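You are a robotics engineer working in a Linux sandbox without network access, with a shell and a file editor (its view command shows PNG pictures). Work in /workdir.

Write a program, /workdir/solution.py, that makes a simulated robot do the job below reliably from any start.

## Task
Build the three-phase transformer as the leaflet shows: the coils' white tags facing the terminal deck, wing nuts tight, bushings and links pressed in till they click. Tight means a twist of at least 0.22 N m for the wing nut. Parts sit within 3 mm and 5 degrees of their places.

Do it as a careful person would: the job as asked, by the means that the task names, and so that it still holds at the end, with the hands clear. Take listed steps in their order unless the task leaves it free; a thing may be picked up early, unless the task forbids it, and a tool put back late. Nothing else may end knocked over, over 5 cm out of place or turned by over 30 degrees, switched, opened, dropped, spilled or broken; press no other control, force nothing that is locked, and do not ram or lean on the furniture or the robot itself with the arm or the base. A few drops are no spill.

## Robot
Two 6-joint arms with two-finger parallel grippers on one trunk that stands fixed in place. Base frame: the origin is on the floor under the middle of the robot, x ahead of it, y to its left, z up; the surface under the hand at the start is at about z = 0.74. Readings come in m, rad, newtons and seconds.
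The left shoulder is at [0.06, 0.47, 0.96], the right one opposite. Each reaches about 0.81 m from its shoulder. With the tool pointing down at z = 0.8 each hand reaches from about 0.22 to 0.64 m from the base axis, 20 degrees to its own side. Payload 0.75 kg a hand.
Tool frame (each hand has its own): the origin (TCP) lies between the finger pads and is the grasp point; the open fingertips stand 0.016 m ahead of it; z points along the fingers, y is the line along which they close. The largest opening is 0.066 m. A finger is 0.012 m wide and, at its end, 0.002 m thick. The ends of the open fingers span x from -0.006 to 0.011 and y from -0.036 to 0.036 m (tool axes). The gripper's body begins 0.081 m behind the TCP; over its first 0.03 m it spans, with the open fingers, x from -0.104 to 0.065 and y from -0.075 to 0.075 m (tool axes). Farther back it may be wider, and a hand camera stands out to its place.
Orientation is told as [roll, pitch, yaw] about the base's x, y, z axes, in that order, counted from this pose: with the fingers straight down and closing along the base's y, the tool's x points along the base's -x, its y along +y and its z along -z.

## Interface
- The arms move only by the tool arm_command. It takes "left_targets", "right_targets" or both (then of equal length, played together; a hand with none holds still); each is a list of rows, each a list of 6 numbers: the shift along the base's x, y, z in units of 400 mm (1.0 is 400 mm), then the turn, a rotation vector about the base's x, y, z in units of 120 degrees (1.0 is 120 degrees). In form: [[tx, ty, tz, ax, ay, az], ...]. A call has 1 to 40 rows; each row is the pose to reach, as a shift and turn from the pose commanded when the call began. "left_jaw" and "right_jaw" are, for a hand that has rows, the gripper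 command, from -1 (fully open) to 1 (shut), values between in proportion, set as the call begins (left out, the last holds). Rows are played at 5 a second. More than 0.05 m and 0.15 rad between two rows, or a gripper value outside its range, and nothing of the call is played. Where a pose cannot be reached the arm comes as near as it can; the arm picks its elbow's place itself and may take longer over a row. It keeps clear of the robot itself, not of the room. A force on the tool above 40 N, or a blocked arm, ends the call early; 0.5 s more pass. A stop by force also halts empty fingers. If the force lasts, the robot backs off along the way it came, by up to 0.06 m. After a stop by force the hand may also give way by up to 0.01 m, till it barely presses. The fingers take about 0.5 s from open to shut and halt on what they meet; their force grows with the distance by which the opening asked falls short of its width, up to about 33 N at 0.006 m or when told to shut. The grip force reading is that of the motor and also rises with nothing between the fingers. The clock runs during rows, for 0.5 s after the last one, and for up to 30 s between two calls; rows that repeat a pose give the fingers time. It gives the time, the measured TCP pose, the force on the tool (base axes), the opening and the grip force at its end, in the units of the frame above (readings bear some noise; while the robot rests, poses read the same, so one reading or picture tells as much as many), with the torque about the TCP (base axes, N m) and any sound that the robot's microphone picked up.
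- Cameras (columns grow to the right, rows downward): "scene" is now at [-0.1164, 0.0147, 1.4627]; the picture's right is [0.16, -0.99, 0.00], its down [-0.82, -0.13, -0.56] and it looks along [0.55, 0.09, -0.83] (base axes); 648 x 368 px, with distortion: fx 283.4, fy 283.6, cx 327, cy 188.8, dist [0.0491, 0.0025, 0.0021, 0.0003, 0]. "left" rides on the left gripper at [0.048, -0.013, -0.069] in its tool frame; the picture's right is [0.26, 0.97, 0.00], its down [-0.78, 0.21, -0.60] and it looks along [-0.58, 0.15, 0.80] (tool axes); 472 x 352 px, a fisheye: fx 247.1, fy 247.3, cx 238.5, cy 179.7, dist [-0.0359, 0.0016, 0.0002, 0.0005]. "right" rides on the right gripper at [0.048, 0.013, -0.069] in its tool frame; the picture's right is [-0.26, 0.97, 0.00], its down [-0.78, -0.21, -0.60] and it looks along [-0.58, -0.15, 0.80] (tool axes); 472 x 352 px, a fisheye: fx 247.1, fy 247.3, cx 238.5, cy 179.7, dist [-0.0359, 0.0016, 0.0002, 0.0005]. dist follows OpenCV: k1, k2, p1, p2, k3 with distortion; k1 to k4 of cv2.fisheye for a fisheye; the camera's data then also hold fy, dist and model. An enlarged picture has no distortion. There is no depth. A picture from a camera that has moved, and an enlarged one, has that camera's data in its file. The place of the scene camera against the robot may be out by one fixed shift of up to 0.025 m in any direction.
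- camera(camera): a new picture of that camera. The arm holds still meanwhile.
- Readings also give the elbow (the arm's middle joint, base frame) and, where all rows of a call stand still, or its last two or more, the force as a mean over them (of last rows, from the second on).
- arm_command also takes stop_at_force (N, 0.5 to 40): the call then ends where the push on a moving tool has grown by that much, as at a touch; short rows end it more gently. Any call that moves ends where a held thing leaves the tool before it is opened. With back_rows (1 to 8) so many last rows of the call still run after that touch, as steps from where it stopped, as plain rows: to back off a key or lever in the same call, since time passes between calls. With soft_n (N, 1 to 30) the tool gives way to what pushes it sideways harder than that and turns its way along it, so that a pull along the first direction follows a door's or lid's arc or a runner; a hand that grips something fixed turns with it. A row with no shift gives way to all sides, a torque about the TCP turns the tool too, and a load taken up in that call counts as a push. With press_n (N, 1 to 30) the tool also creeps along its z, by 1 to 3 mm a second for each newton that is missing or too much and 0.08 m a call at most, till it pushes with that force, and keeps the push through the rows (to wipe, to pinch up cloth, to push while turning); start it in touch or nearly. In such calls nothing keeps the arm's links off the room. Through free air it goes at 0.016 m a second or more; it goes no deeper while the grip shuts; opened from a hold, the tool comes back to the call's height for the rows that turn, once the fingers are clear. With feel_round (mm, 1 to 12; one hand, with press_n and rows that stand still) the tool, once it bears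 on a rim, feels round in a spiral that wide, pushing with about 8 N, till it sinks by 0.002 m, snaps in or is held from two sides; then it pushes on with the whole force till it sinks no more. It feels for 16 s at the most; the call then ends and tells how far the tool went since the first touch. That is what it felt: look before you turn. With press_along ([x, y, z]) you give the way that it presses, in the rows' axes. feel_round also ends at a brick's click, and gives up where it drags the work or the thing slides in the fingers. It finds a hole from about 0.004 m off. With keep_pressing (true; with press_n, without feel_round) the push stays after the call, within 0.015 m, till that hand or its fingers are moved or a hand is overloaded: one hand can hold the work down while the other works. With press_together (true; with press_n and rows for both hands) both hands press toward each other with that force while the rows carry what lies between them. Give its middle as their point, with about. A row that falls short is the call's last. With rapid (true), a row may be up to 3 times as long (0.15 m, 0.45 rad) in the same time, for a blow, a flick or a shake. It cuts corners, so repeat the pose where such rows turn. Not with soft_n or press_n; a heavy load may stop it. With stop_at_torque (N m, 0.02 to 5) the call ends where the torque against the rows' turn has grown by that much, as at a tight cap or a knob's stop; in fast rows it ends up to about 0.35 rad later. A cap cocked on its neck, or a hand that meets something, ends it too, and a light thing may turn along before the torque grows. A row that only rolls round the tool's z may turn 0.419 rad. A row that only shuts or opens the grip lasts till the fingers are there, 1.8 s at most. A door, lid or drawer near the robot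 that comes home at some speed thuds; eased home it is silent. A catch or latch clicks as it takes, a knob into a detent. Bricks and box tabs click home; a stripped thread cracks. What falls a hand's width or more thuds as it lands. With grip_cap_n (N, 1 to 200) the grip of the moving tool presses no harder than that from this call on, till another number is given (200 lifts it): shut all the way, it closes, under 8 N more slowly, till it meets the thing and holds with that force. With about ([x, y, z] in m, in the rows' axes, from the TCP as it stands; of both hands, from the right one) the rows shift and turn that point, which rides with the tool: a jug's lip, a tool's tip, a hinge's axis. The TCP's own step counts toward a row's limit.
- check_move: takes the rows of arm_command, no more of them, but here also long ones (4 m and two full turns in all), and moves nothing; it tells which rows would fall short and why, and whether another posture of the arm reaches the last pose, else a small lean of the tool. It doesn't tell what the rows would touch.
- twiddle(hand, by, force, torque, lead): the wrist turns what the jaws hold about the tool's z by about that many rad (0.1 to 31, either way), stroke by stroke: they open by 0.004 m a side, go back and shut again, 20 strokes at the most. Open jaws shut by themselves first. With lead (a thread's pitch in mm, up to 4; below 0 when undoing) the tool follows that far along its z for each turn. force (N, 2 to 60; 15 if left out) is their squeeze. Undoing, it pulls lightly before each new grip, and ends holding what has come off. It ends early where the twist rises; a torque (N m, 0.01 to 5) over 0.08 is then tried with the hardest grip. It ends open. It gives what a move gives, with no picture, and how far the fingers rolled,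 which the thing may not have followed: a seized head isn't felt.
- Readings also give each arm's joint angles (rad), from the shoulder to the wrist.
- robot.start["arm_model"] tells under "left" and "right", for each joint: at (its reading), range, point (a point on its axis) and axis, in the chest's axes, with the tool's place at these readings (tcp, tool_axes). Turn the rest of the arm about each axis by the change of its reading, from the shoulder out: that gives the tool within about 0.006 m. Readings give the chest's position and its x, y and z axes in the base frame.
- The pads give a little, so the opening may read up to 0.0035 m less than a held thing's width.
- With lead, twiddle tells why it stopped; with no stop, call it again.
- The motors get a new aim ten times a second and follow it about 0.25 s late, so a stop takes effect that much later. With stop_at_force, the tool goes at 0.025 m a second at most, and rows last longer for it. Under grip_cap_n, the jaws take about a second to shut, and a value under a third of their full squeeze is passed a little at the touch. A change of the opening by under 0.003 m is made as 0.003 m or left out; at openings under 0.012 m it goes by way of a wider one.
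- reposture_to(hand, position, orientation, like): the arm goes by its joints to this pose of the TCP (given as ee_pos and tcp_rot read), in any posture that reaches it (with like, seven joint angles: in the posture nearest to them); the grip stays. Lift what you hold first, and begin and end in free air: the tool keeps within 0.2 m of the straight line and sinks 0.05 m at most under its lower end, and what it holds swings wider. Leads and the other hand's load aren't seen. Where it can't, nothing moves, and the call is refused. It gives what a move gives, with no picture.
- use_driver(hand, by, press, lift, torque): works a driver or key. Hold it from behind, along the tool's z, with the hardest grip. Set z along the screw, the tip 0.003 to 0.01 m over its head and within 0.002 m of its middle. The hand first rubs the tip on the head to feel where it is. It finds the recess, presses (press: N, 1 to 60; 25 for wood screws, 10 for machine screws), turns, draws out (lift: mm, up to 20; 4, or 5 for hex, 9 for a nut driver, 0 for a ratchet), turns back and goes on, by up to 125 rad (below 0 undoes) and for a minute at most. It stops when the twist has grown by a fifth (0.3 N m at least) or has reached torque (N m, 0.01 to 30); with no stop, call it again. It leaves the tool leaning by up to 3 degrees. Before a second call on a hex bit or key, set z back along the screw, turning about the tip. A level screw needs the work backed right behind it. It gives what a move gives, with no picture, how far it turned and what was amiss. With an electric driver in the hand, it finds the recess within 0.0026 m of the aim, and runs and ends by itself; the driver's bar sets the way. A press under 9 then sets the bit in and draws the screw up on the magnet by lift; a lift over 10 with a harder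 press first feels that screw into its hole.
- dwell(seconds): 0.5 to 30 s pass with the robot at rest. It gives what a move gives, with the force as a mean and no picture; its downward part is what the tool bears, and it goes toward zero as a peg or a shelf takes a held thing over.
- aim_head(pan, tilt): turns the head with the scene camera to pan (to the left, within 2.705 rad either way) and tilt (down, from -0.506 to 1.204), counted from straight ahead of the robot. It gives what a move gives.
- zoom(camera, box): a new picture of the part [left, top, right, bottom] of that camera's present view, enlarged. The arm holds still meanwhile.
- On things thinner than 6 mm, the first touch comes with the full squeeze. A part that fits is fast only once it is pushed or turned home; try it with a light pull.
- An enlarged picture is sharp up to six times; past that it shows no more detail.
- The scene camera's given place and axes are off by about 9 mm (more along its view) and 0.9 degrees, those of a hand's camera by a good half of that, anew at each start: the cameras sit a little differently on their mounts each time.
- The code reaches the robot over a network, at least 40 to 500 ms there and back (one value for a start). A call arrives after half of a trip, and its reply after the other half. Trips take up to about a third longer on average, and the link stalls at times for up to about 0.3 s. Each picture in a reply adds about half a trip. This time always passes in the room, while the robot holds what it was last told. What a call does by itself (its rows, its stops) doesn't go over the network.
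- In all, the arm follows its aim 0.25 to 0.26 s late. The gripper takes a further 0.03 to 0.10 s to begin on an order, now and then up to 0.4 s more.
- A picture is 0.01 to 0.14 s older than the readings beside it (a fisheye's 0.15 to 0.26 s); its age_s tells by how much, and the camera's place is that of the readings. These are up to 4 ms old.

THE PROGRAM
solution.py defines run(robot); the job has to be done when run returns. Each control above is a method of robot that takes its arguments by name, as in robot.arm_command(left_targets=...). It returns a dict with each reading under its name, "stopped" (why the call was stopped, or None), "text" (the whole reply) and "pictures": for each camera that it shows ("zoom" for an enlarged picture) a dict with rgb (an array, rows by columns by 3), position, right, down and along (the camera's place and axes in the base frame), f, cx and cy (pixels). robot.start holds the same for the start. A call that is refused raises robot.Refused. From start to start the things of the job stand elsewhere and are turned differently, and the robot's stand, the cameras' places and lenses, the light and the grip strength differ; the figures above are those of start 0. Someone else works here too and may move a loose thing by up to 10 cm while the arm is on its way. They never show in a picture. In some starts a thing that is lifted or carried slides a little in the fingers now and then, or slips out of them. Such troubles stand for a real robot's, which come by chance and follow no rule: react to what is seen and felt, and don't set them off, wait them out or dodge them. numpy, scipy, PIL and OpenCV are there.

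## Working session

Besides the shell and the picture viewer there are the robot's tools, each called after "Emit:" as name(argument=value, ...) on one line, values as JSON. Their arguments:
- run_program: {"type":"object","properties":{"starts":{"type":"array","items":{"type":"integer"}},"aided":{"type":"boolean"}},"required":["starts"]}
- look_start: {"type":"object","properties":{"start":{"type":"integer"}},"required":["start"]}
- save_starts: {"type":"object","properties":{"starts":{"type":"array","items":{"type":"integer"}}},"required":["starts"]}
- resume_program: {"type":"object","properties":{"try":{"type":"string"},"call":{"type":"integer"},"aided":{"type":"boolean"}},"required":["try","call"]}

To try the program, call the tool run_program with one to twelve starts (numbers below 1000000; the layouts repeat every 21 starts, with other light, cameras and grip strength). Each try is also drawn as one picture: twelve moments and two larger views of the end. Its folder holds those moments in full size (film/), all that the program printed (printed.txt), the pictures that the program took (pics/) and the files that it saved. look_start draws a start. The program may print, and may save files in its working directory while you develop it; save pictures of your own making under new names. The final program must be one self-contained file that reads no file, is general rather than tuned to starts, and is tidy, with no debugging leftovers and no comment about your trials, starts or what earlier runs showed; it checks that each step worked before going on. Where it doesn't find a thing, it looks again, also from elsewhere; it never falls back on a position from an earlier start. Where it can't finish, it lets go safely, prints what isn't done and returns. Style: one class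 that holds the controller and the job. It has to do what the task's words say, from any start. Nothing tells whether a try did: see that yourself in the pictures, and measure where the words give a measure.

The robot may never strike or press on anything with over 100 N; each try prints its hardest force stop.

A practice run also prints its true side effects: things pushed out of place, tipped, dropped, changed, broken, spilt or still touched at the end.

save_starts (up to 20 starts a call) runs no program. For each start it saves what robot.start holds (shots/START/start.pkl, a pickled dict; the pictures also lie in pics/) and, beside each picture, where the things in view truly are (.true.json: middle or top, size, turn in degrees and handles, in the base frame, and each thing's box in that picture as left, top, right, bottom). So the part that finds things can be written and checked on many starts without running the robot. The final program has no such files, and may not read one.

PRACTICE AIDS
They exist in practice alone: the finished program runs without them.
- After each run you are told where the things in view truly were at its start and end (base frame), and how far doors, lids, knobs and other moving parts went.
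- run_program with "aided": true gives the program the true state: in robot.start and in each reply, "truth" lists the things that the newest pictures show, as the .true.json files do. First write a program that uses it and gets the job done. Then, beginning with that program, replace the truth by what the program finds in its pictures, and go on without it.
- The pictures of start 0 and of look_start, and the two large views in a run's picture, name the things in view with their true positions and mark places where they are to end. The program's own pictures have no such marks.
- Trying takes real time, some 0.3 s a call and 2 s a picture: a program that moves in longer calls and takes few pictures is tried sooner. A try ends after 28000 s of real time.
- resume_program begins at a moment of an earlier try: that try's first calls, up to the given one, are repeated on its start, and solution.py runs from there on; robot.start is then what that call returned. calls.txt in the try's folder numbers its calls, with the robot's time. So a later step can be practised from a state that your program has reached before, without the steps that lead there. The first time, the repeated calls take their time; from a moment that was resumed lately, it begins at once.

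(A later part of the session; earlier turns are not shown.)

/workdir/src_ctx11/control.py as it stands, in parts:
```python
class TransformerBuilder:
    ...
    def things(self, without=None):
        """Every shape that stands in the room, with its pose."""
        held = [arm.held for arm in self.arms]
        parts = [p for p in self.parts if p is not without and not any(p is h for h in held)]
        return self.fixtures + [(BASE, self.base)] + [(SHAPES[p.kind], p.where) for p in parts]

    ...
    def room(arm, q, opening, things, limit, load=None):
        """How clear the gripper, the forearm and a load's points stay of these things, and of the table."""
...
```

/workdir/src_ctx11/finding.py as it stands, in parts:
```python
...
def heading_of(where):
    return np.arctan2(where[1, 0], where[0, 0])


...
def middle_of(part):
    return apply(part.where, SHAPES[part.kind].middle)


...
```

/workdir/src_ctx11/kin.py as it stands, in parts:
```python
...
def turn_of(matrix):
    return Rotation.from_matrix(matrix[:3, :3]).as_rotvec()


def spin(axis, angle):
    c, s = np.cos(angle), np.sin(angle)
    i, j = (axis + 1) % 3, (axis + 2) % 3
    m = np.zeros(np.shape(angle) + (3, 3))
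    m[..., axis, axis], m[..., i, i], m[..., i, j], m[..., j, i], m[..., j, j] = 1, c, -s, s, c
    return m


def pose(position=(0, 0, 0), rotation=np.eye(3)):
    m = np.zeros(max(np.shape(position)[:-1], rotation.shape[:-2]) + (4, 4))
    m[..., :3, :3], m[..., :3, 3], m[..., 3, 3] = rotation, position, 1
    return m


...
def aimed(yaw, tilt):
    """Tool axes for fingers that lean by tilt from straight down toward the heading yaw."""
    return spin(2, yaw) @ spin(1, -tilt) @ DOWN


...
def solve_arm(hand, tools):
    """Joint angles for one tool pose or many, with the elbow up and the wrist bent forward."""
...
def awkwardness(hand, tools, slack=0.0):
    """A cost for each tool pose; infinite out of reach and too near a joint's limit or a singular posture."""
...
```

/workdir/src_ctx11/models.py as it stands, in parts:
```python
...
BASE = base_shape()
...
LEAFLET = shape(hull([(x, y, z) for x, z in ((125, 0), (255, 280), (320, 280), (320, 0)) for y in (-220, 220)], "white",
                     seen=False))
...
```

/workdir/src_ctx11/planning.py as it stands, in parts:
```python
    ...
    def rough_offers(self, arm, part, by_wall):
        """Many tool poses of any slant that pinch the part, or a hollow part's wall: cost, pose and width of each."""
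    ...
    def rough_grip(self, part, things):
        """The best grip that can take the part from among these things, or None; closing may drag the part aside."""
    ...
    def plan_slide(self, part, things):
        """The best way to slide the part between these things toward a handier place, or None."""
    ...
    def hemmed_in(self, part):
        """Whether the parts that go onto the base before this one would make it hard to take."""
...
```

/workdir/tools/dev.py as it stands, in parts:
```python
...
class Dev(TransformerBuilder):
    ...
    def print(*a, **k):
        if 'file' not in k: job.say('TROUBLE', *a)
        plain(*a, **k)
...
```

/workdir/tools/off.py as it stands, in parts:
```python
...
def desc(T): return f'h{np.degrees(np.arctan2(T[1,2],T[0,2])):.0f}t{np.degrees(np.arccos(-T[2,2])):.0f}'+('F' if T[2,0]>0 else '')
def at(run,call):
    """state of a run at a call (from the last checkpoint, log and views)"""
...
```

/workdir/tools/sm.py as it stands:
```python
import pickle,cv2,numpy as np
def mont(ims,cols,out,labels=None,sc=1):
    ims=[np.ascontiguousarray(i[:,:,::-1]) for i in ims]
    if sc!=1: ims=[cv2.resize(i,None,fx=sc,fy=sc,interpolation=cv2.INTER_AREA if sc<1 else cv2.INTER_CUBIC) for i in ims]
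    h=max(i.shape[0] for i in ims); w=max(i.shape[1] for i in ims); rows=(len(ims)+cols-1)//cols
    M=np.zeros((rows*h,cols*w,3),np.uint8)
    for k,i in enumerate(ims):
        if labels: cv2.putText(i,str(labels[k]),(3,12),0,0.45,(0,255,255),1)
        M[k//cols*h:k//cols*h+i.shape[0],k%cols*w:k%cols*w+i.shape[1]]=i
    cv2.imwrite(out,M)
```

View /workdir/runs/032_start11/film.png

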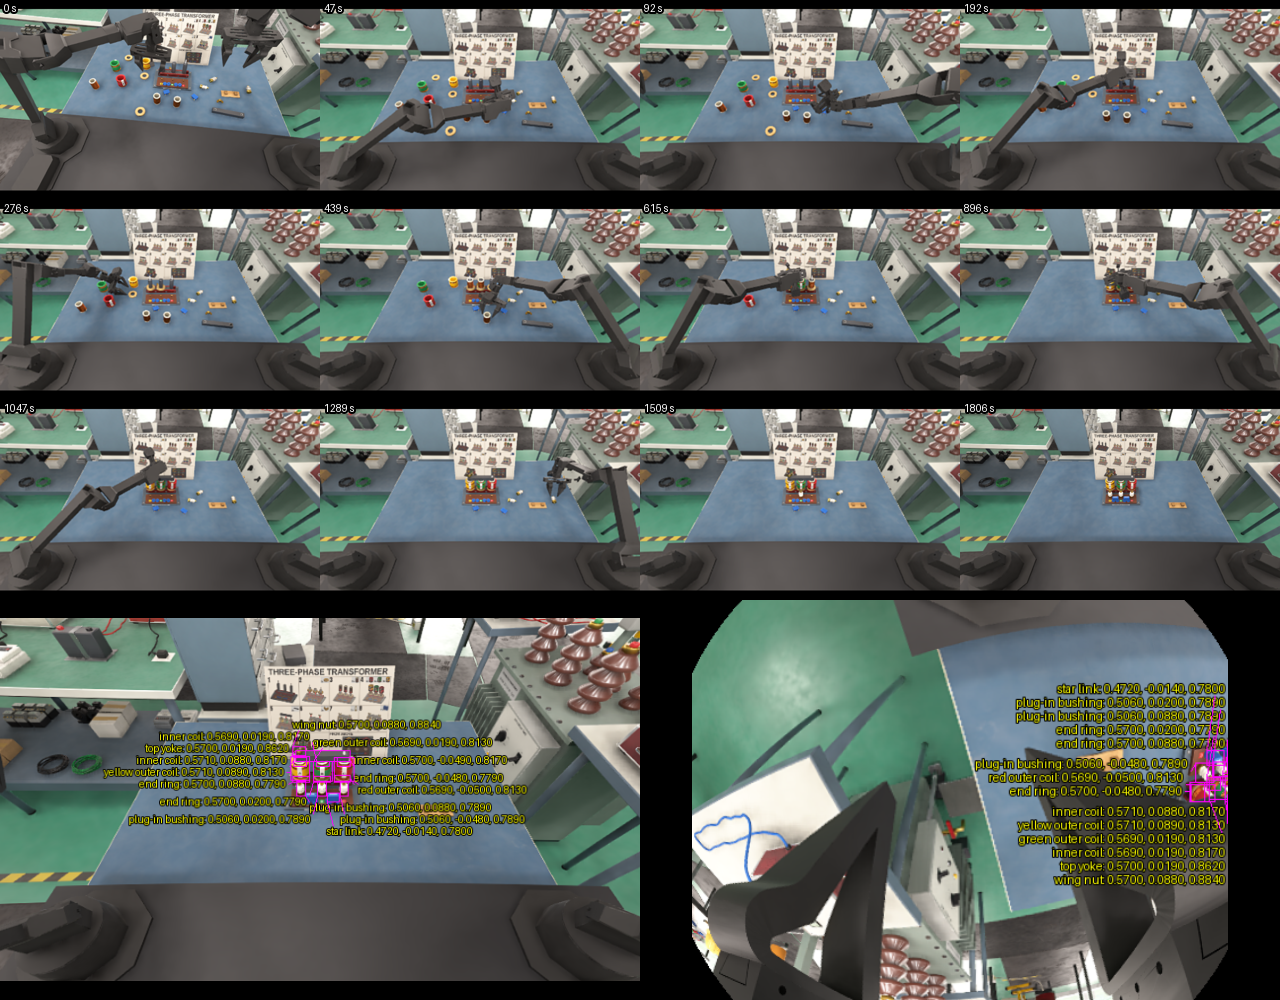

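```bash
cd /workdir/tools && cat off.py; ls ../runs/032_start11/*.pkl | head -30 | xargs -n1 basename | tr '\n' ' '; head -20 ../runs/032_start11/say.txt | cut -c1-160
```

```text
"""offline planner harness: s=offline(k) gives a builder with the surveyed layout k"""
import os,sys,subprocess,pickle,time
src=''
for f in 'head kin shapes vision models consts grips finding control survey planning handling mounting job'.split():
    if os.path.exists(f'/workdir/src/{f}.py'): src+=open(f'/workdir/src/{f}.py').read()+'\n\n'
open('/tmp/offsrc.py','w').write(src); exec(compile(src,'/tmp/offsrc.py','exec'))
from sm import mont
np.set_printoptions(suppress=True,linewidth=170,precision=3)
def offline(k):
    st=pickle.load(open(f'/workdir/shots/{k}/start.pkl','rb')); s=TransformerBuilder(SimpleNamespace(start=st,Refused=KeyError))
    s.base,P,s.top=pickle.load(open(f'/workdir/v/lay{k}.pkl','rb')); s.fixtures=[PLATFORM,(LEAFLET,s.base)]
    s.parts=[SimpleNamespace(kind=p.kind,where=resting(p.kind,KIT[p.kind].ups[0],middle_of(p),np.arctan2(p.where[1,0],p.where[0,0])),seat=None,perch=None) for p in P]
    return s
def desc(T): return f'h{np.degrees(np.arctan2(T[1,2],T[0,2])):.0f}t{np.degrees(np.arccos(-T[2,2])):.0f}'+('F' if T[2,0]>0 else '')
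def at(run,call):
    """state of a run at a call (from the last checkpoint, log and views)"""
    import glob; d=f'/workdir/runs/{run}/'; n=max(k for k in (int(f.split('_')[-1][:-4]) for f in glob.glob(d+'ckpt_*')) if k<=call)
    s=TransformerBuilder.__new__(TransformerBuilder); vars(s).update(pickle.load(open(d+f'ckpt_{n}.pkl','rb'))); s.reserved=[]
    if n<call:
        L=pickle.load(open(d+'log.pkl','rb')); V=[v for v in pickle.load(open(d+'views.pkl','rb')) if v['n']<=call][-1]
        s.take_readings([e['reply'] for e in L[:call] if 'left_ee_pos' in e['reply']][-1])
        for a,h in zip(s.arms,V['held']):
            if h: a.held=min(s.loose(h[0]),key=lambda p:np.linalg.norm(p.where[:3,3]-s.tool(a)[:3,3])); a.grip=h[1]
    return s
ckpt_105.pkl ckpt_135.pkl ckpt_159.pkl ckpt_182.pkl ckpt_206.pkl ckpt_210.pkl ckpt_226.pkl ckpt_260.pkl ckpt_283.pkl ckpt_299.pkl ckpt_337.pkl ckpt_356.pkl ckpt_392.pkl ckpt_426.pkl ckpt_58.pkl ckpt_651.pkl ckpt_775.pkl ckpt_806.pkl ckpt_82.pkl ckpt_840.pkl ckpt_892.pkl ckpt_922.pkl ckpt_938.pkl log.pkl views.pkl [58 v25 131s] SURVEY missing []
[58 v25 131s] MOVE ring left seat d15 L0 3.9 [272. 190. 746.] h-150t45 h0t45 [570.  27. 789.] w56 a0 M7.1/12.2
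[61 v26 174s]    part ring 0.90/87 [-2.6 -0.9 -0.5] [-0.3 -0.   0. ]
[62 v26 176s]      glide True err [ 3.4 -0.9  1.1] [-4. -8.  5.] F [ 1. -1.  1.] w 66.0
[63 v27 176s]    part ring 0.94/83 [-0.2  0.1  0. ] [ 0.1 -0.  -0. ]
[64 v27 179s]      glide True err [-0.6 -0.1  0.3] [-1. -4. -6.] F [ 1. -0.  1.] w 66.0
[65 v27 180s]      shut w 54.8 g 32.8 T [ 0.13 -0.13  0.  ]
[66 v27 182s]      glide True err [-1.2  1.4 -0.3] [2. 2. 2.] F [ 3. -2. -3.] w 54.8
[67 v28 182s]    load True 0.91 4 [ 0.2 -0.  -0.6] [-0.1 -0.2  0.1]
[70 v28 194s]      glide True err [-0.6  2.3 -2.1] [ 4.  2. -2.] F [ 7. -8. -2.] w 54.8
[71 v29 194s]    load True 0.87 4 [-0.   0.   0.1] [ 0.  0. -0.]
[72 v30 194s]    seat 0.69/279 [ 0.1  1.4 -0. ] [-0.2  0.3 -0.1]
[73 v30 197s]      glide True err [ 0.6 -0.7 -0.4] [-9.  1.  5.] F [-3.  4.  0.] w 54.8
[74 v30 198s]      glide True err [0.1 1.6 0.8] [ 7.  1. -2.] F [ 6. -8. -2.] w 54.8
[75 v30 199s]      glide True err [ 1.1 -0.5  1.7] [-3. -3. -1.] F [-5.  6.  0.] w 54.8
[76 v30 201s]      glide True err [0.1 0.4 0.1] [ 1. -1.  8.] F [ 0. -2.  2.] w 54.7
[77 v30 205s]      glide True err [-0.7 -0.2  1.7] [-4. -4. -2.] F [ 2. -2.  1.] w 54.7
[79 v30 208s]      glide True err [-0.1  2.4 -2.2] [4. 1. 9.] F [ 6. -6. -1.] w 65.8
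[82 v31 219s] INSPECT ring True 0.78 [0.1 0.6 0.3] [-0.2  0.3 -0. ] []
[82 v31 219s] MOVE ring left seat d0 L0 2.6 [701. 359. 746.] h30t36 h-75t35 [570.  95. 774.] w56 a0 M10.5/12.2
```

```bash
cd /workdir/tools && cat > t_.py <<'EOF'
from off import *
s=at('032_start11',58)
print(s.base[:3,3], turn_of(s.base))
for p in s.parts: print(p.kind,(middle_of(p)*1000).round(), p.where[2,:3].round(2), round(np.degrees(heading_of(p.where))))
nut=[p for p in s.parts if p.kind=='nut' and middle_of(p)[0]>0.58][0]
t=time.time(); print('hemmed',s.hemmed_in(nut),time.time()-t)
g=s.rough_grip(nut,s.things(nut)); print(g and (g.cost,g.arm.hand,desc(g.take)),time.time()-t)
m=s.plan_slide(nut,s.things(nut)); print(m and (m.cost,m.way,m.stroke),time.time()-t)
for arm in s.arms:
    o=s.rough_offers(arm,nut,False); print(arm.hand,len(o))
    th=s.things(nut)
    r=[(s.room(arm,solve_arm(arm.hand,T),w+0.008,th,0.007),desc(T),round(w*1000),round(c,1)) for c,T,w in o]
    r.sort(key=lambda e:-min(e[0])); print([(np.round(np.array(a)*1000,1).tolist(),b,c,d) for a,b,c,d in r[:8]])
EOF
python t_.py
```

```text
[0.57  0.027 0.74 ] [0.    0.    0.007]
green [590. 417. 768.] [-0.  0.  1.] -1
yellow [635. 218. 768.] [-0.  0.  1.] 96
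red [465. 343. 768.] [ 0. -0.  1.] -141
inner [343.  -9. 772.] [-0. -0.  1.] 0
inner [353. 106. 772.] [0. 0. 1.] 0
inner [417. 497. 772.] [0. 0. 1.] 0
ring [701. 359. 746.] [0.01 0.   1.  ] 0
ring [540. 214. 746.] [0.01 0.   1.  ] 0
ring [272. 190. 746.] [-0.  0.  1.] 0
link [420.  55. 748.] [-0.    1.   -0.04] 114
link [ 404. -111.  748.] [ 0.    1.   -0.04] 49
bushing [ 483. -171.  753.] [-0.  1. -0.] -10
bushing [ 493. -429.  753.] [0.   1.   0.01] 87
bushing [ 551. -232.  753.] [-0.    1.    0.01] 36
nut [ 391. -256.  748.] [0. 1. 0.] -91
yoke [ 316. -288.  751.] [-0.  0.  1.] 83
rest [ 458. -326.  754.] [0.01 0.1  0.99] 91
nut [622.  44. 748.] [0. 1. 0.] 60
hemmed True 2.623035430908203
None 4.535369873046875
None 4.6511170864105225
left 1960
[([-9.9, -5.6], 'h-46t45', 21, np.float64(2.1)), ([-10.0, -10.0], 'h-27t48', 35, np.float64(2.5)), ([-10.1, -10.1], 'h-20t48', 25, np.float64(2.8)), ([-10.1, -10.1], 'h-50t39F', 26, np.float64(2.3)), ([-10.2, -10.2], 'h-49t45F', 16, np.float64(0.9)), ([-10.2, -10.2], 'h-16t59', 36, np.float64(1.1)), ([-10.2, -10.2], 'h-37t42', 34, np.float64(1.1)), ([-10.2, -10.2], 'h-45t41', 29, np.float64(1.0))]
right 0
[]
```

```bash
cd /workdir && cat src/kin.py | cut -c1-170
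```

```text
# ---------------------------------------------------------------- frames

X, Y, Z = np.eye(3)
DOWN = np.diag([-1.0, 1.0, -1.0])


def turn(vector):
    return Rotation.from_rotvec(vector).as_matrix()


def turn_of(matrix):
    return Rotation.from_matrix(matrix[:3, :3]).as_rotvec()


def spin(axis, angle):
    c, s = np.cos(angle), np.sin(angle)
    i, j = (axis + 1) % 3, (axis + 2) % 3
    m = np.zeros(np.shape(angle) + (3, 3))
    m[..., axis, axis], m[..., i, i], m[..., i, j], m[..., j, i], m[..., j, j] = 1, c, -s, s, c
    return m


def pose(position=(0, 0, 0), rotation=np.eye(3)):
    m = np.zeros(max(np.shape(position)[:-1], rotation.shape[:-2]) + (4, 4))
    m[..., :3, :3], m[..., :3, 3], m[..., 3, 3] = rotation, position, 1
    return m


def inverse(m):
    return pose(-m[:3, :3].T @ m[:3, 3], m[:3, :3].T)


def apply(m, points):
    return np.asarray(points) @ m[:3, :3].T + m[:3, 3]


def unit(v):
    return v / np.maximum(np.linalg.norm(v, axis=-1, keepdims=True), 1e-12)


def wrap(angle):
    return (angle + np.pi) % (2 * np.pi) - np.pi


def aimed(yaw, tilt):
    """Tool axes for fingers that lean by tilt from straight down toward the heading yaw."""
    return spin(2, yaw) @ spin(1, -tilt) @ DOWN


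# ---------------------------------------------------------------- arms

SIDE = {"left": -1.0, "right": 1.0}
SHOULDER = {"left": np.array([0.06, 0.47, 0.96]), "right": np.array([0.06, -0.47, 0.96])}
UPPER, ELBOW_SET, FOREARM, HAND = 0.30585, 0.19595, 0.3, 0.1997
LOW = np.array([-3.054, -1.815, 0.035, -3.054, -1.833, -3.054])
HIGH = np.array([3.054, 1.222, 3.107, 3.054, 2.199, 3.054])
STIFFNESS = np.array([43.0, 265.0, 227.0, 78.0, 37.0, 10.4])
PLAY = np.array([1.0, 3.9, 0.6, 2.5, 2.5, 3.5]) * 1e-3
RUB = np.array([0.0, 0.5, 0.7, 0.0, 0.0, 0.0])


def chain(hand, q):
    """Tool pose, and a point and the direction of each joint's axis."""
    s, start = SIDE[hand], SHOULDER[hand]
    r1 = spin(2, s * q[0])
    elbow = start + r1 @ spin(1, q[1] + ELBOW_SET) @ Z * UPPER
    r3 = r1 @ spin(1, q[1] + q[2])
    wrist = elbow + r3[:, 2] * FOREARM
    r4 = r3 @ spin(2, s * q[3])
    r6 = r4 @ spin(1, q[4]) @ spin(2, s * q[5])
    points = np.array([start, start, elbow, wrist, wrist, wrist])
    axes = np.array([s * Z, r1[:, 1], r1[:, 1], s * r3[:, 2], r4[:, 1], s * r6[:, 2]])
    return pose(wrist + r6[:, 2] * HAND, r6), points, axes


def solve_arm(hand, tools):
    """Joint angles for one tool pose or many, with the elbow up and the wrist bent forward."""
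    s = SIDE[hand]
    v = tools[..., :3, 3] - tools[..., :3, 2] * HAND - SHOULDER[hand]
    far = np.linalg.norm(v, axis=-1)
    bend = np.arccos(np.clip((far ** 2 - UPPER ** 2 - FOREARM ** 2) / (2 * UPPER * FOREARM), -1, 1))
    heading = np.arctan2(v[..., 1], v[..., 0])
    lean = np.arccos(v[..., 2] / far) - np.arctan2(FOREARM * np.sin(bend), UPPER + FOREARM * np.cos(bend))
    m = np.swapaxes(spin(2, heading) @ spin(1, lean + bend), -1, -2) @ tools[..., :3, :3]
    return np.stack([s * heading, lean - ELBOW_SET, bend + ELBOW_SET, s * np.arctan2(m[..., 1, 2], m[..., 0, 2]),
                     np.arccos(np.clip(m[..., 2, 2], -1, 1)), s * np.arctan2(m[..., 2, 1], -m[..., 2, 0])], -1)


def jacobian(hand, q, point=None):
    tool, points, axes = chain(hand, q)
    return np.vstack([np.cross(axes, (tool[:3, 3] if point is None else point) - points).T, axes.T])


def droop(hand, q, load=0.0):
    """How far the weight of the arm and its load bends each soft joint, and the play that friction leaves it."""
    tool, points, axes = chain(hand, q)
    weights = [(points[2], 2, 14.0), (points[3] + 0.08 * tool[:3, 2], 6, 5.0), (tool[:3, 3], 6, load)]
    bent = sum((np.cross(at - points, -weight * Z) * axes).sum(1) * (np.arange(6) < bearers)
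               for at, bearers, weight in weights) / STIFFNESS
    return bent, PLAY + RUB * np.abs(bent)


def strain(q, load):
    """The moment that the shoulder bears in one posture or many."""
    upper, fore = q[..., 1] + ELBOW_SET, q[..., 1] + q[..., 2]
    outward = np.cos(q[..., 4]) * np.sin(fore) + np.sin(q[..., 4]) * np.cos(q[..., 3]) * np.cos(fore)
    return (6.65 + load * UPPER) * np.sin(upper) + (4.18 + load * FOREARM) * np.sin(fore) + (1.0 + load * HAND) * outward


def shoulder_held(hand, q, angle):
    """The posture with the shoulder at this angle instead, and the tool at the same height and slant."""
    height = UPPER * (np.cos(q[1] + ELBOW_SET) - np.cos(angle + ELBOW_SET)) + FOREARM * np.cos(q[1] + q[2])
    other = np.r_[q[0], angle, np.arccos(np.clip(height / FOREARM, -1, 1)) - angle, q[3:]]
    tool, points, _ = chain(hand, q)
    return solve_arm(hand, pose(chain(hand, other)[1][3] - points[3]) @ tool)


def awkwardness(hand, tools, slack=0.0):
    """A cost for each tool pose; infinite out of reach and too near a joint's limit or a singular posture."""
    q = solve_arm(hand, tools)
    bend, wrist = q[..., 2] - ELBOW_SET, q[..., 4]
    room = (np.minimum(q - LOW, HIGH - q) * [1, 4, 1, 1, 1, 1]).min(-1)
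    cost = 3 * np.maximum(0.6 - bend, 0) + 2 * np.maximum(0.5 - wrist, 0) + 2 * np.maximum(0.4 - room, 0)
    return np.where(np.minimum(np.minimum(bend, wrist) - 0.1, room) < 0.15 - slack, np.inf, cost + 0.1 * q[..., 3] ** 2)


def permitted(q):
    """The nearest posture that keeps off the joints' limits, the stretched elbow and the straight wrist."""
    return np.clip(q, np.maximum(LOW + 0.1, [-4, -4, 0.4, -4, 0.2, -4]), HIGH - [0.1, 0.0, 0.1, 0.1, 0.1, 0.1])


def between(first, last, share):
    """The pose that share of the way from first to last."""
    return pose(first[:3, 3] + share * (last - first)[:3, 3],
                turn(share * turn_of(last[:3, :3] @ first[:3, :3].T)) @ first[:3, :3])


def joint_steps(hand, first, last, stride=0.028, swing=0.11):
    """Joint angles on the straight way between two postures, so close that the tool makes short steps."""
    rates = [jacobian(hand, first + share * (last - first)) @ (last - first) for share in (0, 0.25, 0.5, 0.75, 1)]
    count = int(max(max(np.linalg.norm(r[:3]) / stride, np.linalg.norm(r[3:]) / swing) for r in rates)) + 1
    return [first + (last - first) * (i + 1) / count for i in range(count)]
```

```bash
cd /workdir/tools && cat > t_.py <<'EOF'
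from off import *
s=at('032_start11',58)
nut=[p for p in s.parts if p.kind=='nut' and middle_of(p)[0]>0.58][0]
th=[(BASE,s.base),(LEAFLET,s.base)]
rg=np.random.default_rng(0)
for x,y,z in [(0.622,0.044,0.752),(0.622,0.03,0.748),(0.632,0.03,0.748),(0.622,0.07,0.748),(0.622,0.1,0.748)]:
  for arm in s.arms:
    n=400000
    yaw,roll,tilt=rg.uniform((-np.pi,-np.pi,0),(np.pi,np.pi,1.45),(n,3)).T
    axes=aimed(yaw,tilt)@spin(2,roll)
    T=pose(np.array([x,y,z])-axes@(0.0025,0,0.016),axes)
    ok=np.isfinite(awkwardness(arm.hand,T)); T=T[ok]; roll=roll[ok]
    r=[]
    for t,ro in list(zip(T,roll))[:2500]:
        a=s.room(arm,solve_arm(arm.hand,t),0.0,th,0.007); r.append((min(a),np.round(np.array(a)*1000,1).tolist(),desc(t),round(np.degrees(ro))))
    r.sort(key=lambda e:-e[0]); print((x,y,z),arm.hand,ok.sum(),sum(e[0]>0 for e in r),[e[1:] for e in r[:4]])
EOF
time python t_.py
```

```text
(0.622, 0.044, 0.752) left 24279 0 [([-9.8, 7.5], 'h-43t43', 2), ([-9.9, 9.3], 'h-13t42F', -100), ([-10.0, -10.0], 'h-61t68', -29), ([-10.0, -10.0], 'h-17t62', 11)]
(0.622, 0.044, 0.752) right 0 0 []
(0.622, 0.03, 0.748) left 15254 0 [([-10.1, -10.1], 'h-62t60', 8), ([-10.1, -10.1], 'h-13t58F', 93), ([-10.1, -10.1], 'h-55t59', 21), ([-10.1, -10.1], 'h-12t53F', -135)]
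(0.622, 0.03, 0.748) right 0 0 []
(0.632, 0.03, 0.748) left 9295 0 [([-10.1, -10.1], 'h-56t57', -66), ([-10.1, -10.1], 'h-23t48F', 173), ([-10.1, -10.1], 'h-21t48F', -155), ([-10.1, -10.1], 'h-46t48F', 178)]
(0.632, 0.03, 0.748) right 0 0 []
(0.622, 0.07, 0.748) left 34825 0 [([-6.0, 0.9], 'h-72t55', -1), ([-6.4, 3.1], 'h-73t48', 9), ([-6.5, 5.1], 'h-72t47', -80), ([-6.6, 5.1], 'h-66t43', 77)]
(0.622, 0.07, 0.748) right 0 0 []
(0.622, 0.1, 0.748) left 49503 28 [([2.2, 5.6], 'h-74t42', -85), ([2.1, 5.4], 'h-72t38', -79), ([2.1, 4.5], 'h-74t43', -63), ([1.9, 5.4], 'h-75t42F', -98)]
(0.622, 0.1, 0.748) right 0 0 []
real	0m14.741s
user	0m14.496s
sys	0m0.412s
```

Emit:
run_program(starts=[14,15,16,17,18,19,20])

```text
start 14: the program ran to its end; ended at 2397 s after 1366 calls; force stops 0; side effects: none; picture: runs/033_start14/film.png
truly, at the start (base frame, m): end ring middle [0.355, 0.118, 0.745], turned 44.0 degrees; inner coil middle [0.481, 0.103, 0.772], turned -75.0 degrees; yellow outer coil middle [0.496, 0.27, 0.768], turned 132.0 degrees; end ring middle [0.359, -0.001, 0.745], turned 115.0 degrees; inner coil middle [0.515, 0.173, 0.772], turned -104.0 degrees; green outer coil middle [0.747, 0.281, 0.768], turned -125.0 degrees; end ring middle [0.296, 0.262, 0.745], turned 11.0 degrees; inner coil middle [0.626, 0.182, 0.772], turned -166.0 degrees; red outer coil middle [0.635, -0.067, 0.768], turned -149.0 degrees; top yoke middle [0.6, -0.393, 0.75], turned 20.0 degrees; plug-in bushing middle [0.365, -0.446, 0.753], turned 37.0 degrees; plug-in bushing middle [0.637, -0.178, 0.753], turned -67.0 degrees; plug-in bushing middle [0.604, -0.306, 0.753], turned 114.0 degrees; wing nut middle [0.377, -0.108, 0.748], turned -4.0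 degrees; star link middle [0.379, -0.229, 0.747], turned 9.0 degrees; wing nut middle [0.366, -0.286, 0.748], turned -147.0 degrees
truly, at the end (base frame, m): end ring middle [0.57, -0.013, 0.779], turned -109.0 degrees; inner coil middle [0.57, -0.013, 0.817], turned -13.0 degrees; yellow outer coil middle [0.571, -0.014, 0.813], turned -92.0 degrees; end ring middle [0.57, -0.08, 0.779], turned -21.0 degrees; inner coil middle [0.569, -0.08, 0.817], turned 122.0 degrees; green outer coil middle [0.568, -0.08, 0.813], turned -90.0 degrees; end ring middle [0.57, -0.149, 0.779], turned 27.0 degrees; inner coil middle [0.57, -0.149, 0.817], turned 43.0 degrees; red outer coil middle [0.635, -0.067, 0.768], turned -149.0 degrees; top yoke middle [0.57, -0.08, 0.862], turned 90.0 degrees; plug-in bushing middle [0.506, -0.012, 0.789], turned -161.0 degrees; plug-in bushing middle [0.506, -0.148, 0.789], turned -135.0 degrees; plug-in bushing middle [0.506, -0.08, 0.789], turned 133.0 degrees; wing nut middle [0.57, -0.148, 0.884], turned 86.0 degrees; star link middle [0.472, -0.046, 0.78], turned 91.0 degrees; wing nut middle [0.57, -0.012, 0.884], turned 96.0 degrees
inner: the part slipped out of the fingers
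green: the part does not sit right
red: no part is within reach
red: no part is within reach
red: no part is within reach
red: no part is within reach
Not done: red

start 15: the program ran to its end; ended at 1382 s after 764 calls; force stops 0; side effects: none; picture: runs/033_start15/film.png
truly, at the start (base frame, m): end ring middle [0.395, -0.02, 0.745], turned -108.0 degrees; inner coil middle [0.542, 0.202, 0.772], turned 144.0 degrees; yellow outer coil middle [0.693, 0.208, 0.768], turned -28.0 degrees; end ring middle [0.458, 0.373, 0.745], turned -20.0 degrees; inner coil middle [0.279, 0.205, 0.772], turned -151.0 degrees; green outer coil middle [0.302, 0.059, 0.768], turned -133.0 degrees; end ring middle [0.699, 0.351, 0.745], turned 162.0 degrees; inner coil middle [0.646, 0.025, 0.772], turned 60.0 degrees; red outer coil middle [0.6, 0.12, 0.768], turned -111.0 degrees; top yoke middle [0.645, -0.426, 0.75], turned -81.0 degrees; plug-in bushing middle [0.415, -0.265, 0.753], turned -165.0 degrees; plug-in bushing middle [0.558, -0.463, 0.753], turned -178.0 degrees; plug-in bushing middle [0.331, -0.161, 0.753], turned 103.0 degrees; wing nut middle [0.648, -0.116, 0.748], turned 113.0 degrees; star link middle [0.393, -0.124, 0.747], turned 123.0 degrees; wing nut middle [0.572, -0.264, 0.748], turned -64.0 degrees
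truly, at the end (base frame, m): end ring middle [0.57, -0.08, 0.779], turned -140.0 degrees; inner coil middle [0.569, -0.081, 0.817], turned -170.0 degrees; yellow outer coil middle [0.57, -0.013, 0.813], turned -89.0 degrees; end ring middle [0.57, -0.013, 0.779], turned 10.0 degrees; inner coil middle [0.57, -0.013, 0.817], turned 13.0 degrees; green outer coil middle [0.569, -0.08, 0.813], turned -92.0 degrees; end ring middle [0.57, -0.148, 0.779], turned -17.0 degrees; inner coil middle [0.571, -0.148, 0.817], turned 56.0 degrees; red outer coil middle [0.57, -0.148, 0.813], turned -91.0 degrees; top yoke middle [0.607, -0.362, 0.75], turned -78.0 degrees; plug-in bushing middle [0.506, -0.08, 0.789], turned 151.0 degrees; plug-in bushing middle [0.506, -0.148, 0.789], turned -105.0 degrees; plug-in bushing middle [0.506, -0.012, 0.789], turned -166.0 degrees; star link middle [0.472, -0.046, 0.78], turned 89.0 degrees; wing nut middle [0.572, -0.264, 0.748], turned -64.0 degrees; star link middle [0.472, -0.114, 0.78], turned 91.0 degrees
inner: the grip is not sound
yoke: the part slipped out of the fingers
yoke: no part is within reach
yoke: no part is within reach
yoke: no part is within reach
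Not done: yoke, nut, nut

start 16: the program ran to its end; ended at 2092 s after 1272 calls; force stops 2, the hardest at 40 N; side effects: none; picture: runs/033_start16/film.png
truly, at the start (base frame, m): end ring middle [0.271, 0.099, 0.745], turned 118.0 degrees; inner coil middle [0.389, 0.094, 0.772], turned -102.0 degrees; yellow outer coil middle [0.476, 0.207, 0.768], turned -154.0 degrees; end ring middle [0.366, 0.414, 0.745], turned 119.0 degrees; inner coil middle [0.468, 0.301, 0.772], turned 123.0 degrees; green outer coil middle [0.621, 0.219, 0.768], turned -111.0 degrees; end ring middle [0.586, 0.405, 0.745], turned 85.0 degrees; inner coil middle [0.701, 0.421, 0.772], turned 114.0 degrees; red outer coil middle [0.335, -0.076, 0.768], turned 45.0 degrees; top yoke middle [0.625, -0.373, 0.75], turned -99.0 degrees; plug-in bushing middle [0.487, -0.221, 0.753], turned -80.0 degrees; plug-in bushing middle [0.563, -0.211, 0.753], turned 18.0 degrees; plug-in bushing middle [0.524, -0.306, 0.753], turned 148.0 degrees; wing nut middle [0.366, -0.272, 0.748], turned 95.0 degrees; star link middle [0.415, -0.019, 0.747], turned -166.0 degrees; wing nut middle [0.443, -0.485, 0.748], turned -41.0 degrees
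truly, at the end (base frame, m): end ring middle [0.57, -0.03, 0.779], turned 12.0 degrees; inner coil middle [0.571, -0.03, 0.817], turned -119.0 degrees; yellow outer coil middle [0.568, 0.039, 0.813], turned -90.0 degrees; end ring middle [0.57, -0.098, 0.779], turned 105.0 degrees; inner coil middle [0.569, 0.038, 0.817], turned -101.0 degrees; green outer coil middle [0.571, -0.029, 0.813], turned -90.0 degrees; end ring middle [0.57, 0.038, 0.779], turned -67.0 degrees; inner coil middle [0.569, -0.098, 0.817], turned -35.0 degrees; red outer coil middle [0.569, -0.097, 0.813], turned -90.0 degrees; top yoke middle [0.57, -0.031, 0.862], turned -90.0 degrees; plug-in bushing middle [0.506, 0.038, 0.789], turned -150.0 degrees; plug-in bushing middle [0.506, -0.098, 0.789], turned 152.0 degrees; plug-in bushing middle [0.506, -0.03, 0.789], turned 165.0 degrees; wing nut middle [0.57, 0.038, 0.884], turned 114.0 degrees; star link middle [0.472, 0.004, 0.78], turned 90.0 degrees; wing nut middle [0.57, -0.098, 0.884], turned 38.0 degrees
link: the part does not go in
The transformer is built.

start 17: the program ran to its end; ended at 2127 s after 1252 calls; force stops 0; side effects: none; picture: runs/033_start17/film.png
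truly, at the start (base frame, m): end ring middle [0.354, 0.008, 0.745], turned 44.0 degrees; inner coil middle [0.407, -0.077, 0.772], turned -155.0 degrees; yellow outer coil middle [0.648, 0.369, 0.768], turned 142.0 degrees; end ring middle [0.316, 0.141, 0.745], turned -1.0 degrees; inner coil middle [0.692, 0.184, 0.772], turned -148.0 degrees; green outer coil middle [0.631, 0.055, 0.768], turned -33.0 degrees; end ring middle [0.395, 0.126, 0.745], turned 176.0 degrees; inner coil middle [0.478, 0.105, 0.772], turned -108.0 degrees; red outer coil middle [0.537, 0.389, 0.768], turned -170.0 degrees; top yoke middle [0.452, -0.234, 0.75], turned 111.0 degrees; plug-in bushing middle [0.653, -0.207, 0.753], turned 177.0 degrees; plug-in bushing middle [0.621, -0.286, 0.753], turned -160.0 degrees; plug-in bushing middle [0.617, -0.427, 0.753], turned -37.0 degrees; wing nut middle [0.528, -0.3, 0.748], turned -54.0 degrees; star link middle [0.53, -0.543, 0.747], turned -109.0 degrees; wing nut middle [0.514, -0.41, 0.748], turned 165.0 degrees
truly, at the end (base frame, m): end ring middle [0.569, -0.148, 0.779], turned 88.0 degrees; inner coil middle [0.57, -0.081, 0.817], turned -94.0 degrees; yellow outer coil middle [0.57, -0.013, 0.813], turned -91.0 degrees; end ring middle [0.57, -0.013, 0.779], turned 118.0 degrees; inner coil middle [0.569, -0.148, 0.817], turned 124.0 degrees; green outer coil middle [0.57, -0.08, 0.813], turned -92.0 degrees; end ring middle [0.571, -0.08, 0.779], turned 145.0 degrees; inner coil middle [0.569, -0.012, 0.817], turned -34.0 degrees; red outer coil middle [0.569, -0.149, 0.813], turned -90.0 degrees; top yoke middle [0.57, -0.08, 0.862], turned 90.0 degrees; plug-in bushing middle [0.506, -0.148, 0.789], turned 149.0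 degrees; plug-in bushing middle [0.506, -0.012, 0.789], turned 176.0 degrees; plug-in bushing middle [0.506, -0.08, 0.789], turned 132.0 degrees; wing nut middle [0.57, -0.148, 0.884], turned -177.0 degrees; star link middle [0.472, -0.114, 0.78], turned 91.0 degrees; wing nut middle [0.57, -0.012, 0.884], turned 106.0 degrees
inner: the part is not where it was thought to be
nut: the part does not sit right
nut: the part slipped out of the fingers
The transformer is built.

start 18: the program ran to its end; ended at 2429 s after 1191 calls; force stops 0; side effects: none; picture: runs/033_start18/film.png
truly, at the start (base frame, m): end ring middle [0.39, 0.021, 0.745], turned 91.0 degrees; inner coil middle [0.467, 0.403, 0.772], turned 60.0 degrees; yellow outer coil middle [0.586, 0.195, 0.768], turned 115.0 degrees; end ring middle [0.299, 0.276, 0.745], turned -79.0 degrees; inner coil middle [0.695, 0.272, 0.772], turned 71.0 degrees; green outer coil middle [0.778, 0.357, 0.768], turned 44.0 degrees; end ring middle [0.553, 0.39, 0.745], turned -66.0 degrees; inner coil middle [0.367, 0.13, 0.772], turned 121.0 degrees; red outer coil middle [0.641, -0.02, 0.768], turned 88.0 degrees; top yoke middle [0.532, -0.325, 0.75], turned 92.0 degrees; plug-in bushing middle [0.6, -0.321, 0.753], turned 69.0 degrees; plug-in bushing middle [0.368, -0.088, 0.753], turned -4.0 degrees; plug-in bushing middle [0.587, -0.469, 0.753], turned -11.0 degrees; wing nut middle [0.295, -0.211, 0.748], turned 98.0 degrees; star link middle [0.426, -0.24, 0.747], turned -47.0 degrees; wing nut middle [0.666, -0.381, 0.748], turned 3.0 degrees
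truly, at the end (base frame, m): end ring middle [0.57, -0.08, 0.779], turned 90.0 degrees; inner coil middle [0.569, -0.012, 0.817], turned -119.0 degrees; yellow outer coil middle [0.57, -0.011, 0.813], turned -89.0 degrees; end ring middle [0.569, -0.148, 0.779], turned -48.0 degrees; inner coil middle [0.569, -0.148, 0.817], turned -33.0 degrees; green outer coil middle [0.569, -0.08, 0.813], turned -90.0 degrees; end ring middle [0.57, -0.011, 0.779], turned -36.0 degrees; inner coil middle [0.569, -0.08, 0.817], turned 32.0 degrees; red outer coil middle [0.642, -0.076, 0.768], turned 85.0 degrees; top yoke middle [0.571, -0.081, 0.862], turned -90.0 degrees; plug-in bushing middle [0.506, -0.08, 0.789], turned 166.0 degrees; plug-in bushing middle [0.506, -0.012, 0.789], turned 166.0 degrees; plug-in bushing middle [0.506, -0.148, 0.789], turned -105.0 degrees; wing nut middle [0.57, -0.012, 0.884], turned 101.0 degrees; star link middle [0.472, -0.114, 0.78], turned 91.0 degrees; wing nut middle [0.57, -0.148, 0.884], turned -168.0 degrees
red: no part is within reach
red: no part is within reach
red: no part is within reach
red: no part is within reach
Not done: red

start 19: the program ran to its end; ended at 2495 s after 1424 calls; force stops 0; side effects: none; picture: runs/033_start19/film.png
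truly, at the start (base frame, m): end ring middle [0.517, 0.188, 0.745], turned 161.0 degrees; inner coil middle [0.642, 0.024, 0.772], turned 161.0 degrees; yellow outer coil middle [0.588, 0.433, 0.768], turned -39.0 degrees; end ring middle [0.357, 0.453, 0.745], turned 38.0 degrees; inner coil middle [0.421, 0.008, 0.772], turned -33.0 degrees; green outer coil middle [0.644, 0.301, 0.768], turned -102.0 degrees; end ring middle [0.348, 0.143, 0.745], turned -41.0 degrees; inner coil middle [0.49, 0.289, 0.772], turned 110.0 degrees; red outer coil middle [0.623, 0.144, 0.768], turned -88.0 degrees; top yoke middle [0.754, -0.327, 0.75], turned 164.0 degrees; plug-in bushing middle [0.366, -0.084, 0.753], turned 163.0 degrees; plug-in bushing middle [0.32, -0.182, 0.753], turned -116.0 degrees; plug-in bushing middle [0.412, -0.503, 0.753], turned -178.0 degrees; wing nut middle [0.557, -0.258, 0.748], turned -19.0 degrees; star link middle [0.639, -0.324, 0.747], turned 88.0 degrees; wing nut middle [0.586, -0.193, 0.748], turned 104.0 degrees
truly, at the end (base frame, m): end ring middle [0.57, 0.038, 0.779], turned 56.0 degrees; inner coil middle [0.643, -0.002, 0.772], turned 163.0 degrees; yellow outer coil middle [0.57, 0.038, 0.813], turned -90.0 degrees; end ring middle [0.57, -0.099, 0.779], turned 22.0 degrees; inner coil middle [0.571, -0.03, 0.817], turned -125.0 degrees; green outer coil middle [0.57, -0.031, 0.813], turned -90.0 degrees; end ring middle [0.57, -0.03, 0.779], turned -131.0 degrees; inner coil middle [0.57, 0.038, 0.817], turned 4.0 degrees; red outer coil middle [0.571, -0.099, 0.813], turned -92.0 degrees; top yoke middle [0.57, -0.03, 0.862], turned -90.0 degrees; plug-in bushing middle [0.506, -0.098, 0.789], turned 166.0 degrees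; plug-in bushing middle [0.506, -0.03, 0.789], turned 151.0 degrees; plug-in bushing middle [0.506, 0.038, 0.789], turned -166.0 degrees; wing nut middle [0.57, 0.038, 0.884], turned 119.0 degrees; star link middle [0.472, 0.004, 0.78], turned 91.0 degrees; wing nut middle [0.57, -0.098, 0.884], turned -165.0 degrees
inner: the part is not where it was thought to be
inner: no part is within reach
inner: no part is within reach
inner: no part is within reach
inner: no part is within reach
red: the part does not sit right
link: the part does not go in
Not done: inner

start 20: the program ran to its end; ended at 2454 s after 1205 calls; force stops 0; side effects: none; picture: runs/033_start20/film.png
truly, at the start (base frame, m): end ring middle [0.563, 0.387, 0.745], turned 21.0 degrees; inner coil middle [0.405, -0.016, 0.772], turned 129.0 degrees; yellow outer coil middle [0.751, 0.196, 0.768], turned -108.0 degrees; end ring middle [0.34, 0.082, 0.745], turned 179.0 degrees; inner coil middle [0.658, 0.239, 0.772], turned 91.0 degrees; green outer coil middle [0.554, 0.239, 0.768], turned -9.0 degrees; end ring middle [0.378, 0.231, 0.745], turned 2.0 degrees; inner coil middle [0.243, 0.209, 0.772], turned 134.0 degrees; red outer coil middle [0.625, 0.122, 0.768], turned -120.0 degrees; top yoke middle [0.648, -0.376, 0.75], turned -28.0 degrees; plug-in bushing middle [0.328, -0.504, 0.753], turned -101.0 degrees; plug-in bushing middle [0.465, -0.287, 0.753], turned 46.0 degrees; plug-in bushing middle [0.645, -0.277, 0.753], turned -161.0 degrees; wing nut middle [0.577, -0.252, 0.748], turned -111.0 degrees; star link middle [0.525, -0.464, 0.747], turned 158.0 degrees; wing nut middle [0.382, -0.314, 0.748], turned 168.0 degrees
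truly, at the end (base frame, m): end ring middle [0.57, -0.148, 0.779], turned -8.0 degrees; inner coil middle [0.569, -0.08, 0.817], turned 160.0 degrees; yellow outer coil middle [0.569, -0.011, 0.813], turned -91.0 degrees; end ring middle [0.569, -0.08, 0.779], turned 166.0 degrees; inner coil middle [0.571, -0.149, 0.817], turned 167.0 degrees; green outer coil middle [0.569, -0.08, 0.813], turned -90.0 degrees; end ring middle [0.57, -0.012, 0.779], turned 92.0 degrees; inner coil middle [0.569, -0.012, 0.817], turned 165.0 degrees; red outer coil middle [0.571, -0.148, 0.813], turned -92.0 degrees; top yoke middle [0.57, -0.081, 0.862], turned 90.0 degrees; plug-in bushing middle [0.506, -0.08, 0.789], turned 135.0 degrees; plug-in bushing middle [0.506, -0.012, 0.789], turned -166.0 degrees; plug-in bushing middle [0.506, -0.148, 0.789], turned 179.0 degrees; wing nut middle [0.57, -0.148, 0.884], turned 94.0 degrees; star link middle [0.472, -0.114, 0.78], turned 91.0 degrees; wing nut middle [0.57, -0.012, 0.884], turned 105.0 degrees
inner: the part slipped out of the fingers
green: the part slipped out of the fingers
The transformer is built.
```

```bash
cd /workdir; python tools/rep.py 33 | grep -v "no part is within\|INSPECT.*False.*$^" | cut -c1-260; for k in 14 15 18 19; do echo == $k; grep "MOVE.*slide\|MOVE.*rough" runs/033_start$k/say.txt | cut -c1-170; done
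```

```text
033_start14 
  <59 v25 SURVEY missing ['red', 'bushing']> 
  <62 v26 SEARCH 1 missing []> rin ok rin ok v rin ok v [166:the held thing left the tool; ] 
  <166 v53 TROUBLE inner: the part slipped out of the fingers> v inn ok inn ok v inn ok Sgre v gre 
  <353 v106 INSPECT green False 0.76 [ 0.2  0.1 -1.3] [ 0.3  0.6 -5.7] []> 
  <353 v106 TROUBLE green: the part does not sit right> 
  <362 v115 INSPECT green False 0.76 [ 0.2  0.1 -1.3] [ 0.2  0.5 -5.8] []> gre ok v yel ok 
  <449 v163 GAVE UP red dev: enough tries> ok ok yok ok nut [568:the held thing left the tool; ] [735:the held thing left the tool; ] ok nut ok bus ok bus ok Rbus bus ok lin ok lin ok ok ok ok ok ok ok ok 
  <1366 v308 TROUBLE Not done: red> | 2392s real 2394
033_start15 rin ok rin 
  <91 v33 TROUBLE look round ring> rin ok v rin ok v inn ok inn ok Sinn Sinn 
  <262 v77 TROUBLE look round inner> Rinn 
  <270 v80 TROUBLE inner: the grip is not sound> Rinn inn ok gre ok Syel yel ok v red ok ok ok ok Syok Ryok [500:the held thing left the tool; ] 
  <500 v139 TROUBLE yoke: the part slipped out of the fingers> 
  <535 v171 GAVE UP yoke dev: enough tries> bus ok bus ok bus ok v lin ok v lin ok ok ok ok ok ok ok ok ok 
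  <764 v225 TROUBLE Not done: yoke, nut, nut> | 1376s real 1348
033_start16 
  <60 v25 SURVEY missing ['bushing']> 
  <63 v26 SEARCH 1 missing []> rin ok rin ok v 
  <116 v40 TROUBLE look round ring> v rin ok inn ok inn ok v inn ok gre ok yel ok red ok ok ok ok Syok yok ok nut [485:the held thing left the tool; ] [528:the held thing left the tool; ] [601:the held thing left the tool; ] ok nut [728:the held thing left the
  <1159 v219 TROUBLE link: the part does not go in> lin ok v lin ok ok ok ok ok ok ok ok ok 
  <1272 v256 TROUBLE The transformer is built.> | 2086s real 1933
033_start17 rin ok rin ok rin ok inn ok inn ok v inn 
  <200 v64 TROUBLE look round inner> Rinn 
  <205 v66 TROUBLE look round inner> 
  <206 v67 TROUBLE inner: the part is not where it was thought to be> inn ok Sgre v gre ok v yel ok v red ok ok ok ok yok ok nut [591:the held thing left the tool; ] [604:the held thing left the tool; ] [667:the held thing left the tool; ] ok nut 
  <1018 v208 INSPECT nut False 0.63 [-0.1 -0.3 -0.1] [4.3 1.6 1.1] []> 
  <1018 v208 TROUBLE nut: the part does not sit right> 
  <1027 v217 INSPECT nut False 0.64 [-0.1 -0.3 -0.2] [4.1 1.6 1.1] []> nut [1036:the held thing left the tool; ] 
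  <1036 v220 TROUBLE nut: the part slipped out of the fingers> 
  <1047 v228 SURVEY missing ['nut']> ok bus ok v bus ok v bus ok lin ok lin ok ok ok ok ok ok ok ok ok 
  <1252 v279 TROUBLE The transformer is built.> | 2121s real 1965
033_start18 Sred 
  <62 v26 TROUBLE look round red> rin ok rin ok v rin ok inn ok inn ok v inn ok Sgre v gre ok v yel ok 
  <392 v136 GAVE UP red dev: enough tries> ok ok Syok yok ok nut [503:the held thing left the tool; ] ok Rnut nut ok bus ok bus ok bus ok lin ok lin ok ok ok ok ok ok ok ok 
  <1191 v263 TROUBLE Not done: red> | 2422s real 2369
033_start19 Sinn Sinn Sinn Sinn Sinn Rinn 
  <150 v41 TROUBLE look round inner> 
  <151 v42 TROUBLE inner: the part is not where it was thought to be> Sinn rin ok rin 
  <208 v60 TROUBLE look round ring> rin ok v v rin ok inn ok inn ok 
  <357 v126 GAVE UP inner dev: enough tries> gre ok yel ok v red 
  <444 v152 INSPECT red False 0.82 [ 0.9  2.  -0.3] [ 0.1  0.7 -5.5] []> 
  <444 v152 TROUBLE red: the part does not sit right> 
  <453 v161 INSPECT red False 0.82 [ 0.9  2.  -0.3] [ 0.1  0.8 -5.6] []> red ok ok ok ok Syok Syok yok ok nut ok v nut [932:the held thing left the tool; ] ok bus ok bus ok bus ok v lin 
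  <1307 v298 TROUBLE link: the part does not go in> lin ok v lin ok ok ok ok ok ok ok ok ok 
  <1424 v335 TROUBLE Not done: inner> | 2490s real 3458
033_start20 rin ok rin ok v 
  <106 v39 TROUBLE look round ring> v rin ok inn ok inn [179:the held thing left the tool; ] 
  <179 v61 TROUBLE inner: the part slipped out of the fingers> inn ok v inn ok v gre [283:the held thing left the tool; ] 
  <283 v95 TROUBLE green: the part slipped out of the fingers> gre ok Syel 
  <347 v113 TROUBLE look round yellow> v yel ok v red ok ok ok ok Syok yok ok nut [578:the held thing left the tool; ] ok Rnut nut ok bus ok bus ok v bus ok lin ok lin ok ok ok ok ok ok ok ok ok 
  <1205 v266 TROUBLE The transformer is built.> | 2444s real 2175
== 14
[282 v91 612s] MOVE green left slide hook 1.8 [751. 283. 768.] h-15t35 [-92.  92.   0.] w50 gain 0.14
[1206 v270 2148s] MOVE bushing right rough 1.4 [ 641. -177.  753.] h81t42 h141t42 [366.  -3. 753.] w26 a0 M10.7/12.2
== 15
[223 v71 468s] MOVE inner left slide hook 4.1 [651.  29. 772.] h-30t40 [-21.  21.   0.] w50 gain 0.04
[241 v74 501s] MOVE inner left slide hook 4.2 [656.  20. 772.] h-25t45 [-30.  52.   0.] w50 gain 0.08
[263 v78 530s] MOVE inner left rough 4.3 [640.  42. 760.] h-30t40F h-150t40F [289. -48. 760.] w28 a0 M12.4/12.2
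[281 v88 570s] MOVE inner left rough 3.7 [648.  47. 760.] h-27t43F h-147t43F [288. -41. 760.] w36 a0 M12.4/12.2
[352 v107 726s] MOVE yellow left slide hook 1.7 [694. 211. 768.] h-20t20 [-106.  106.    0.] w50 gain 0.15
[467 v134 922s] MOVE yoke right slide tow 2.6 [ 650. -422.  751.] h-80t5F [-57.  57.   0.] w24 gain 0.14
[492 v137 964s] MOVE yoke right rough 3.0 [ 592. -363.  751.] h-20t28 h-140t28 [ 400. -560.  740.] w26 a0 M12.0/12.2
== 18
[59 v25 127s] MOVE red left slide hook 6.4 [648. -20. 768.] h-50t50 [ 0. 60.  0.] w40 gain 0.06
[240 v77 595s] MOVE green left slide hook 2.1 [784. 359. 768.] h-15t40 [-106.  106.    0.] w50 gain 0.12
[394 v138 838s] MOVE yoke right slide tow 2.3 [ 537. -331.  751.] h-87t5F [  -0. -110.    0.] w24 gain 0.10
[758 v188 1629s] MOVE nut right rough 0.2 [ 672. -380.  748.] h45t19F h75t19F [354.  29. 748.] w31 a0 M10.5/12.2
== 19
[59 v25 107s] MOVE inner left slide hook 4.4 [649.  20. 772.] h-50t45 [-5. 19.  0.] w32 gain 0.03
[76 v28 162s] MOVE inner left slide hook 4.5 [647.  19. 772.] h-50t45 [-8. 29.  0.] w32 gain 0.04
[94 v31 212s] MOVE inner left slide hook 6.6 [641.  12. 772.] h-55t45 [ 0. 20.  0.] w40 gain 0.02
[111 v34 260s] MOVE inner left slide hook 6.6 [641.  12. 772.] h-55t45 [ 0. 20.  0.] w40 gain 0.02
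[128 v37 308s] MOVE inner left slide hook 6.8 [641.  12. 772.] h-50t40 [ 0. 30.  0.] w40 gain 0.03
[146 v40 358s] MOVE inner left rough 6.8 [643.   1. 772.] h-27t72 h-87t72 [520. 560. 740.] w35 a12 M12.2/12.2
[163 v50 419s] MOVE inner left slide hook 6.8 [647.   2. 772.] h-55t45 [-8. 29.  0.] w40 gain 0.04
[469 v168 1107s] MOVE yoke right slide tow 1.9 [ 758. -333.  751.] h-16t35F [ -36. -135.    0.] w24 gain 0.18
[501 v171 1155s] MOVE yoke right slide tow 1.8 [ 717. -471.  751.] h-16t25F [-150.    0.    0.] w24 gain 0.15
```

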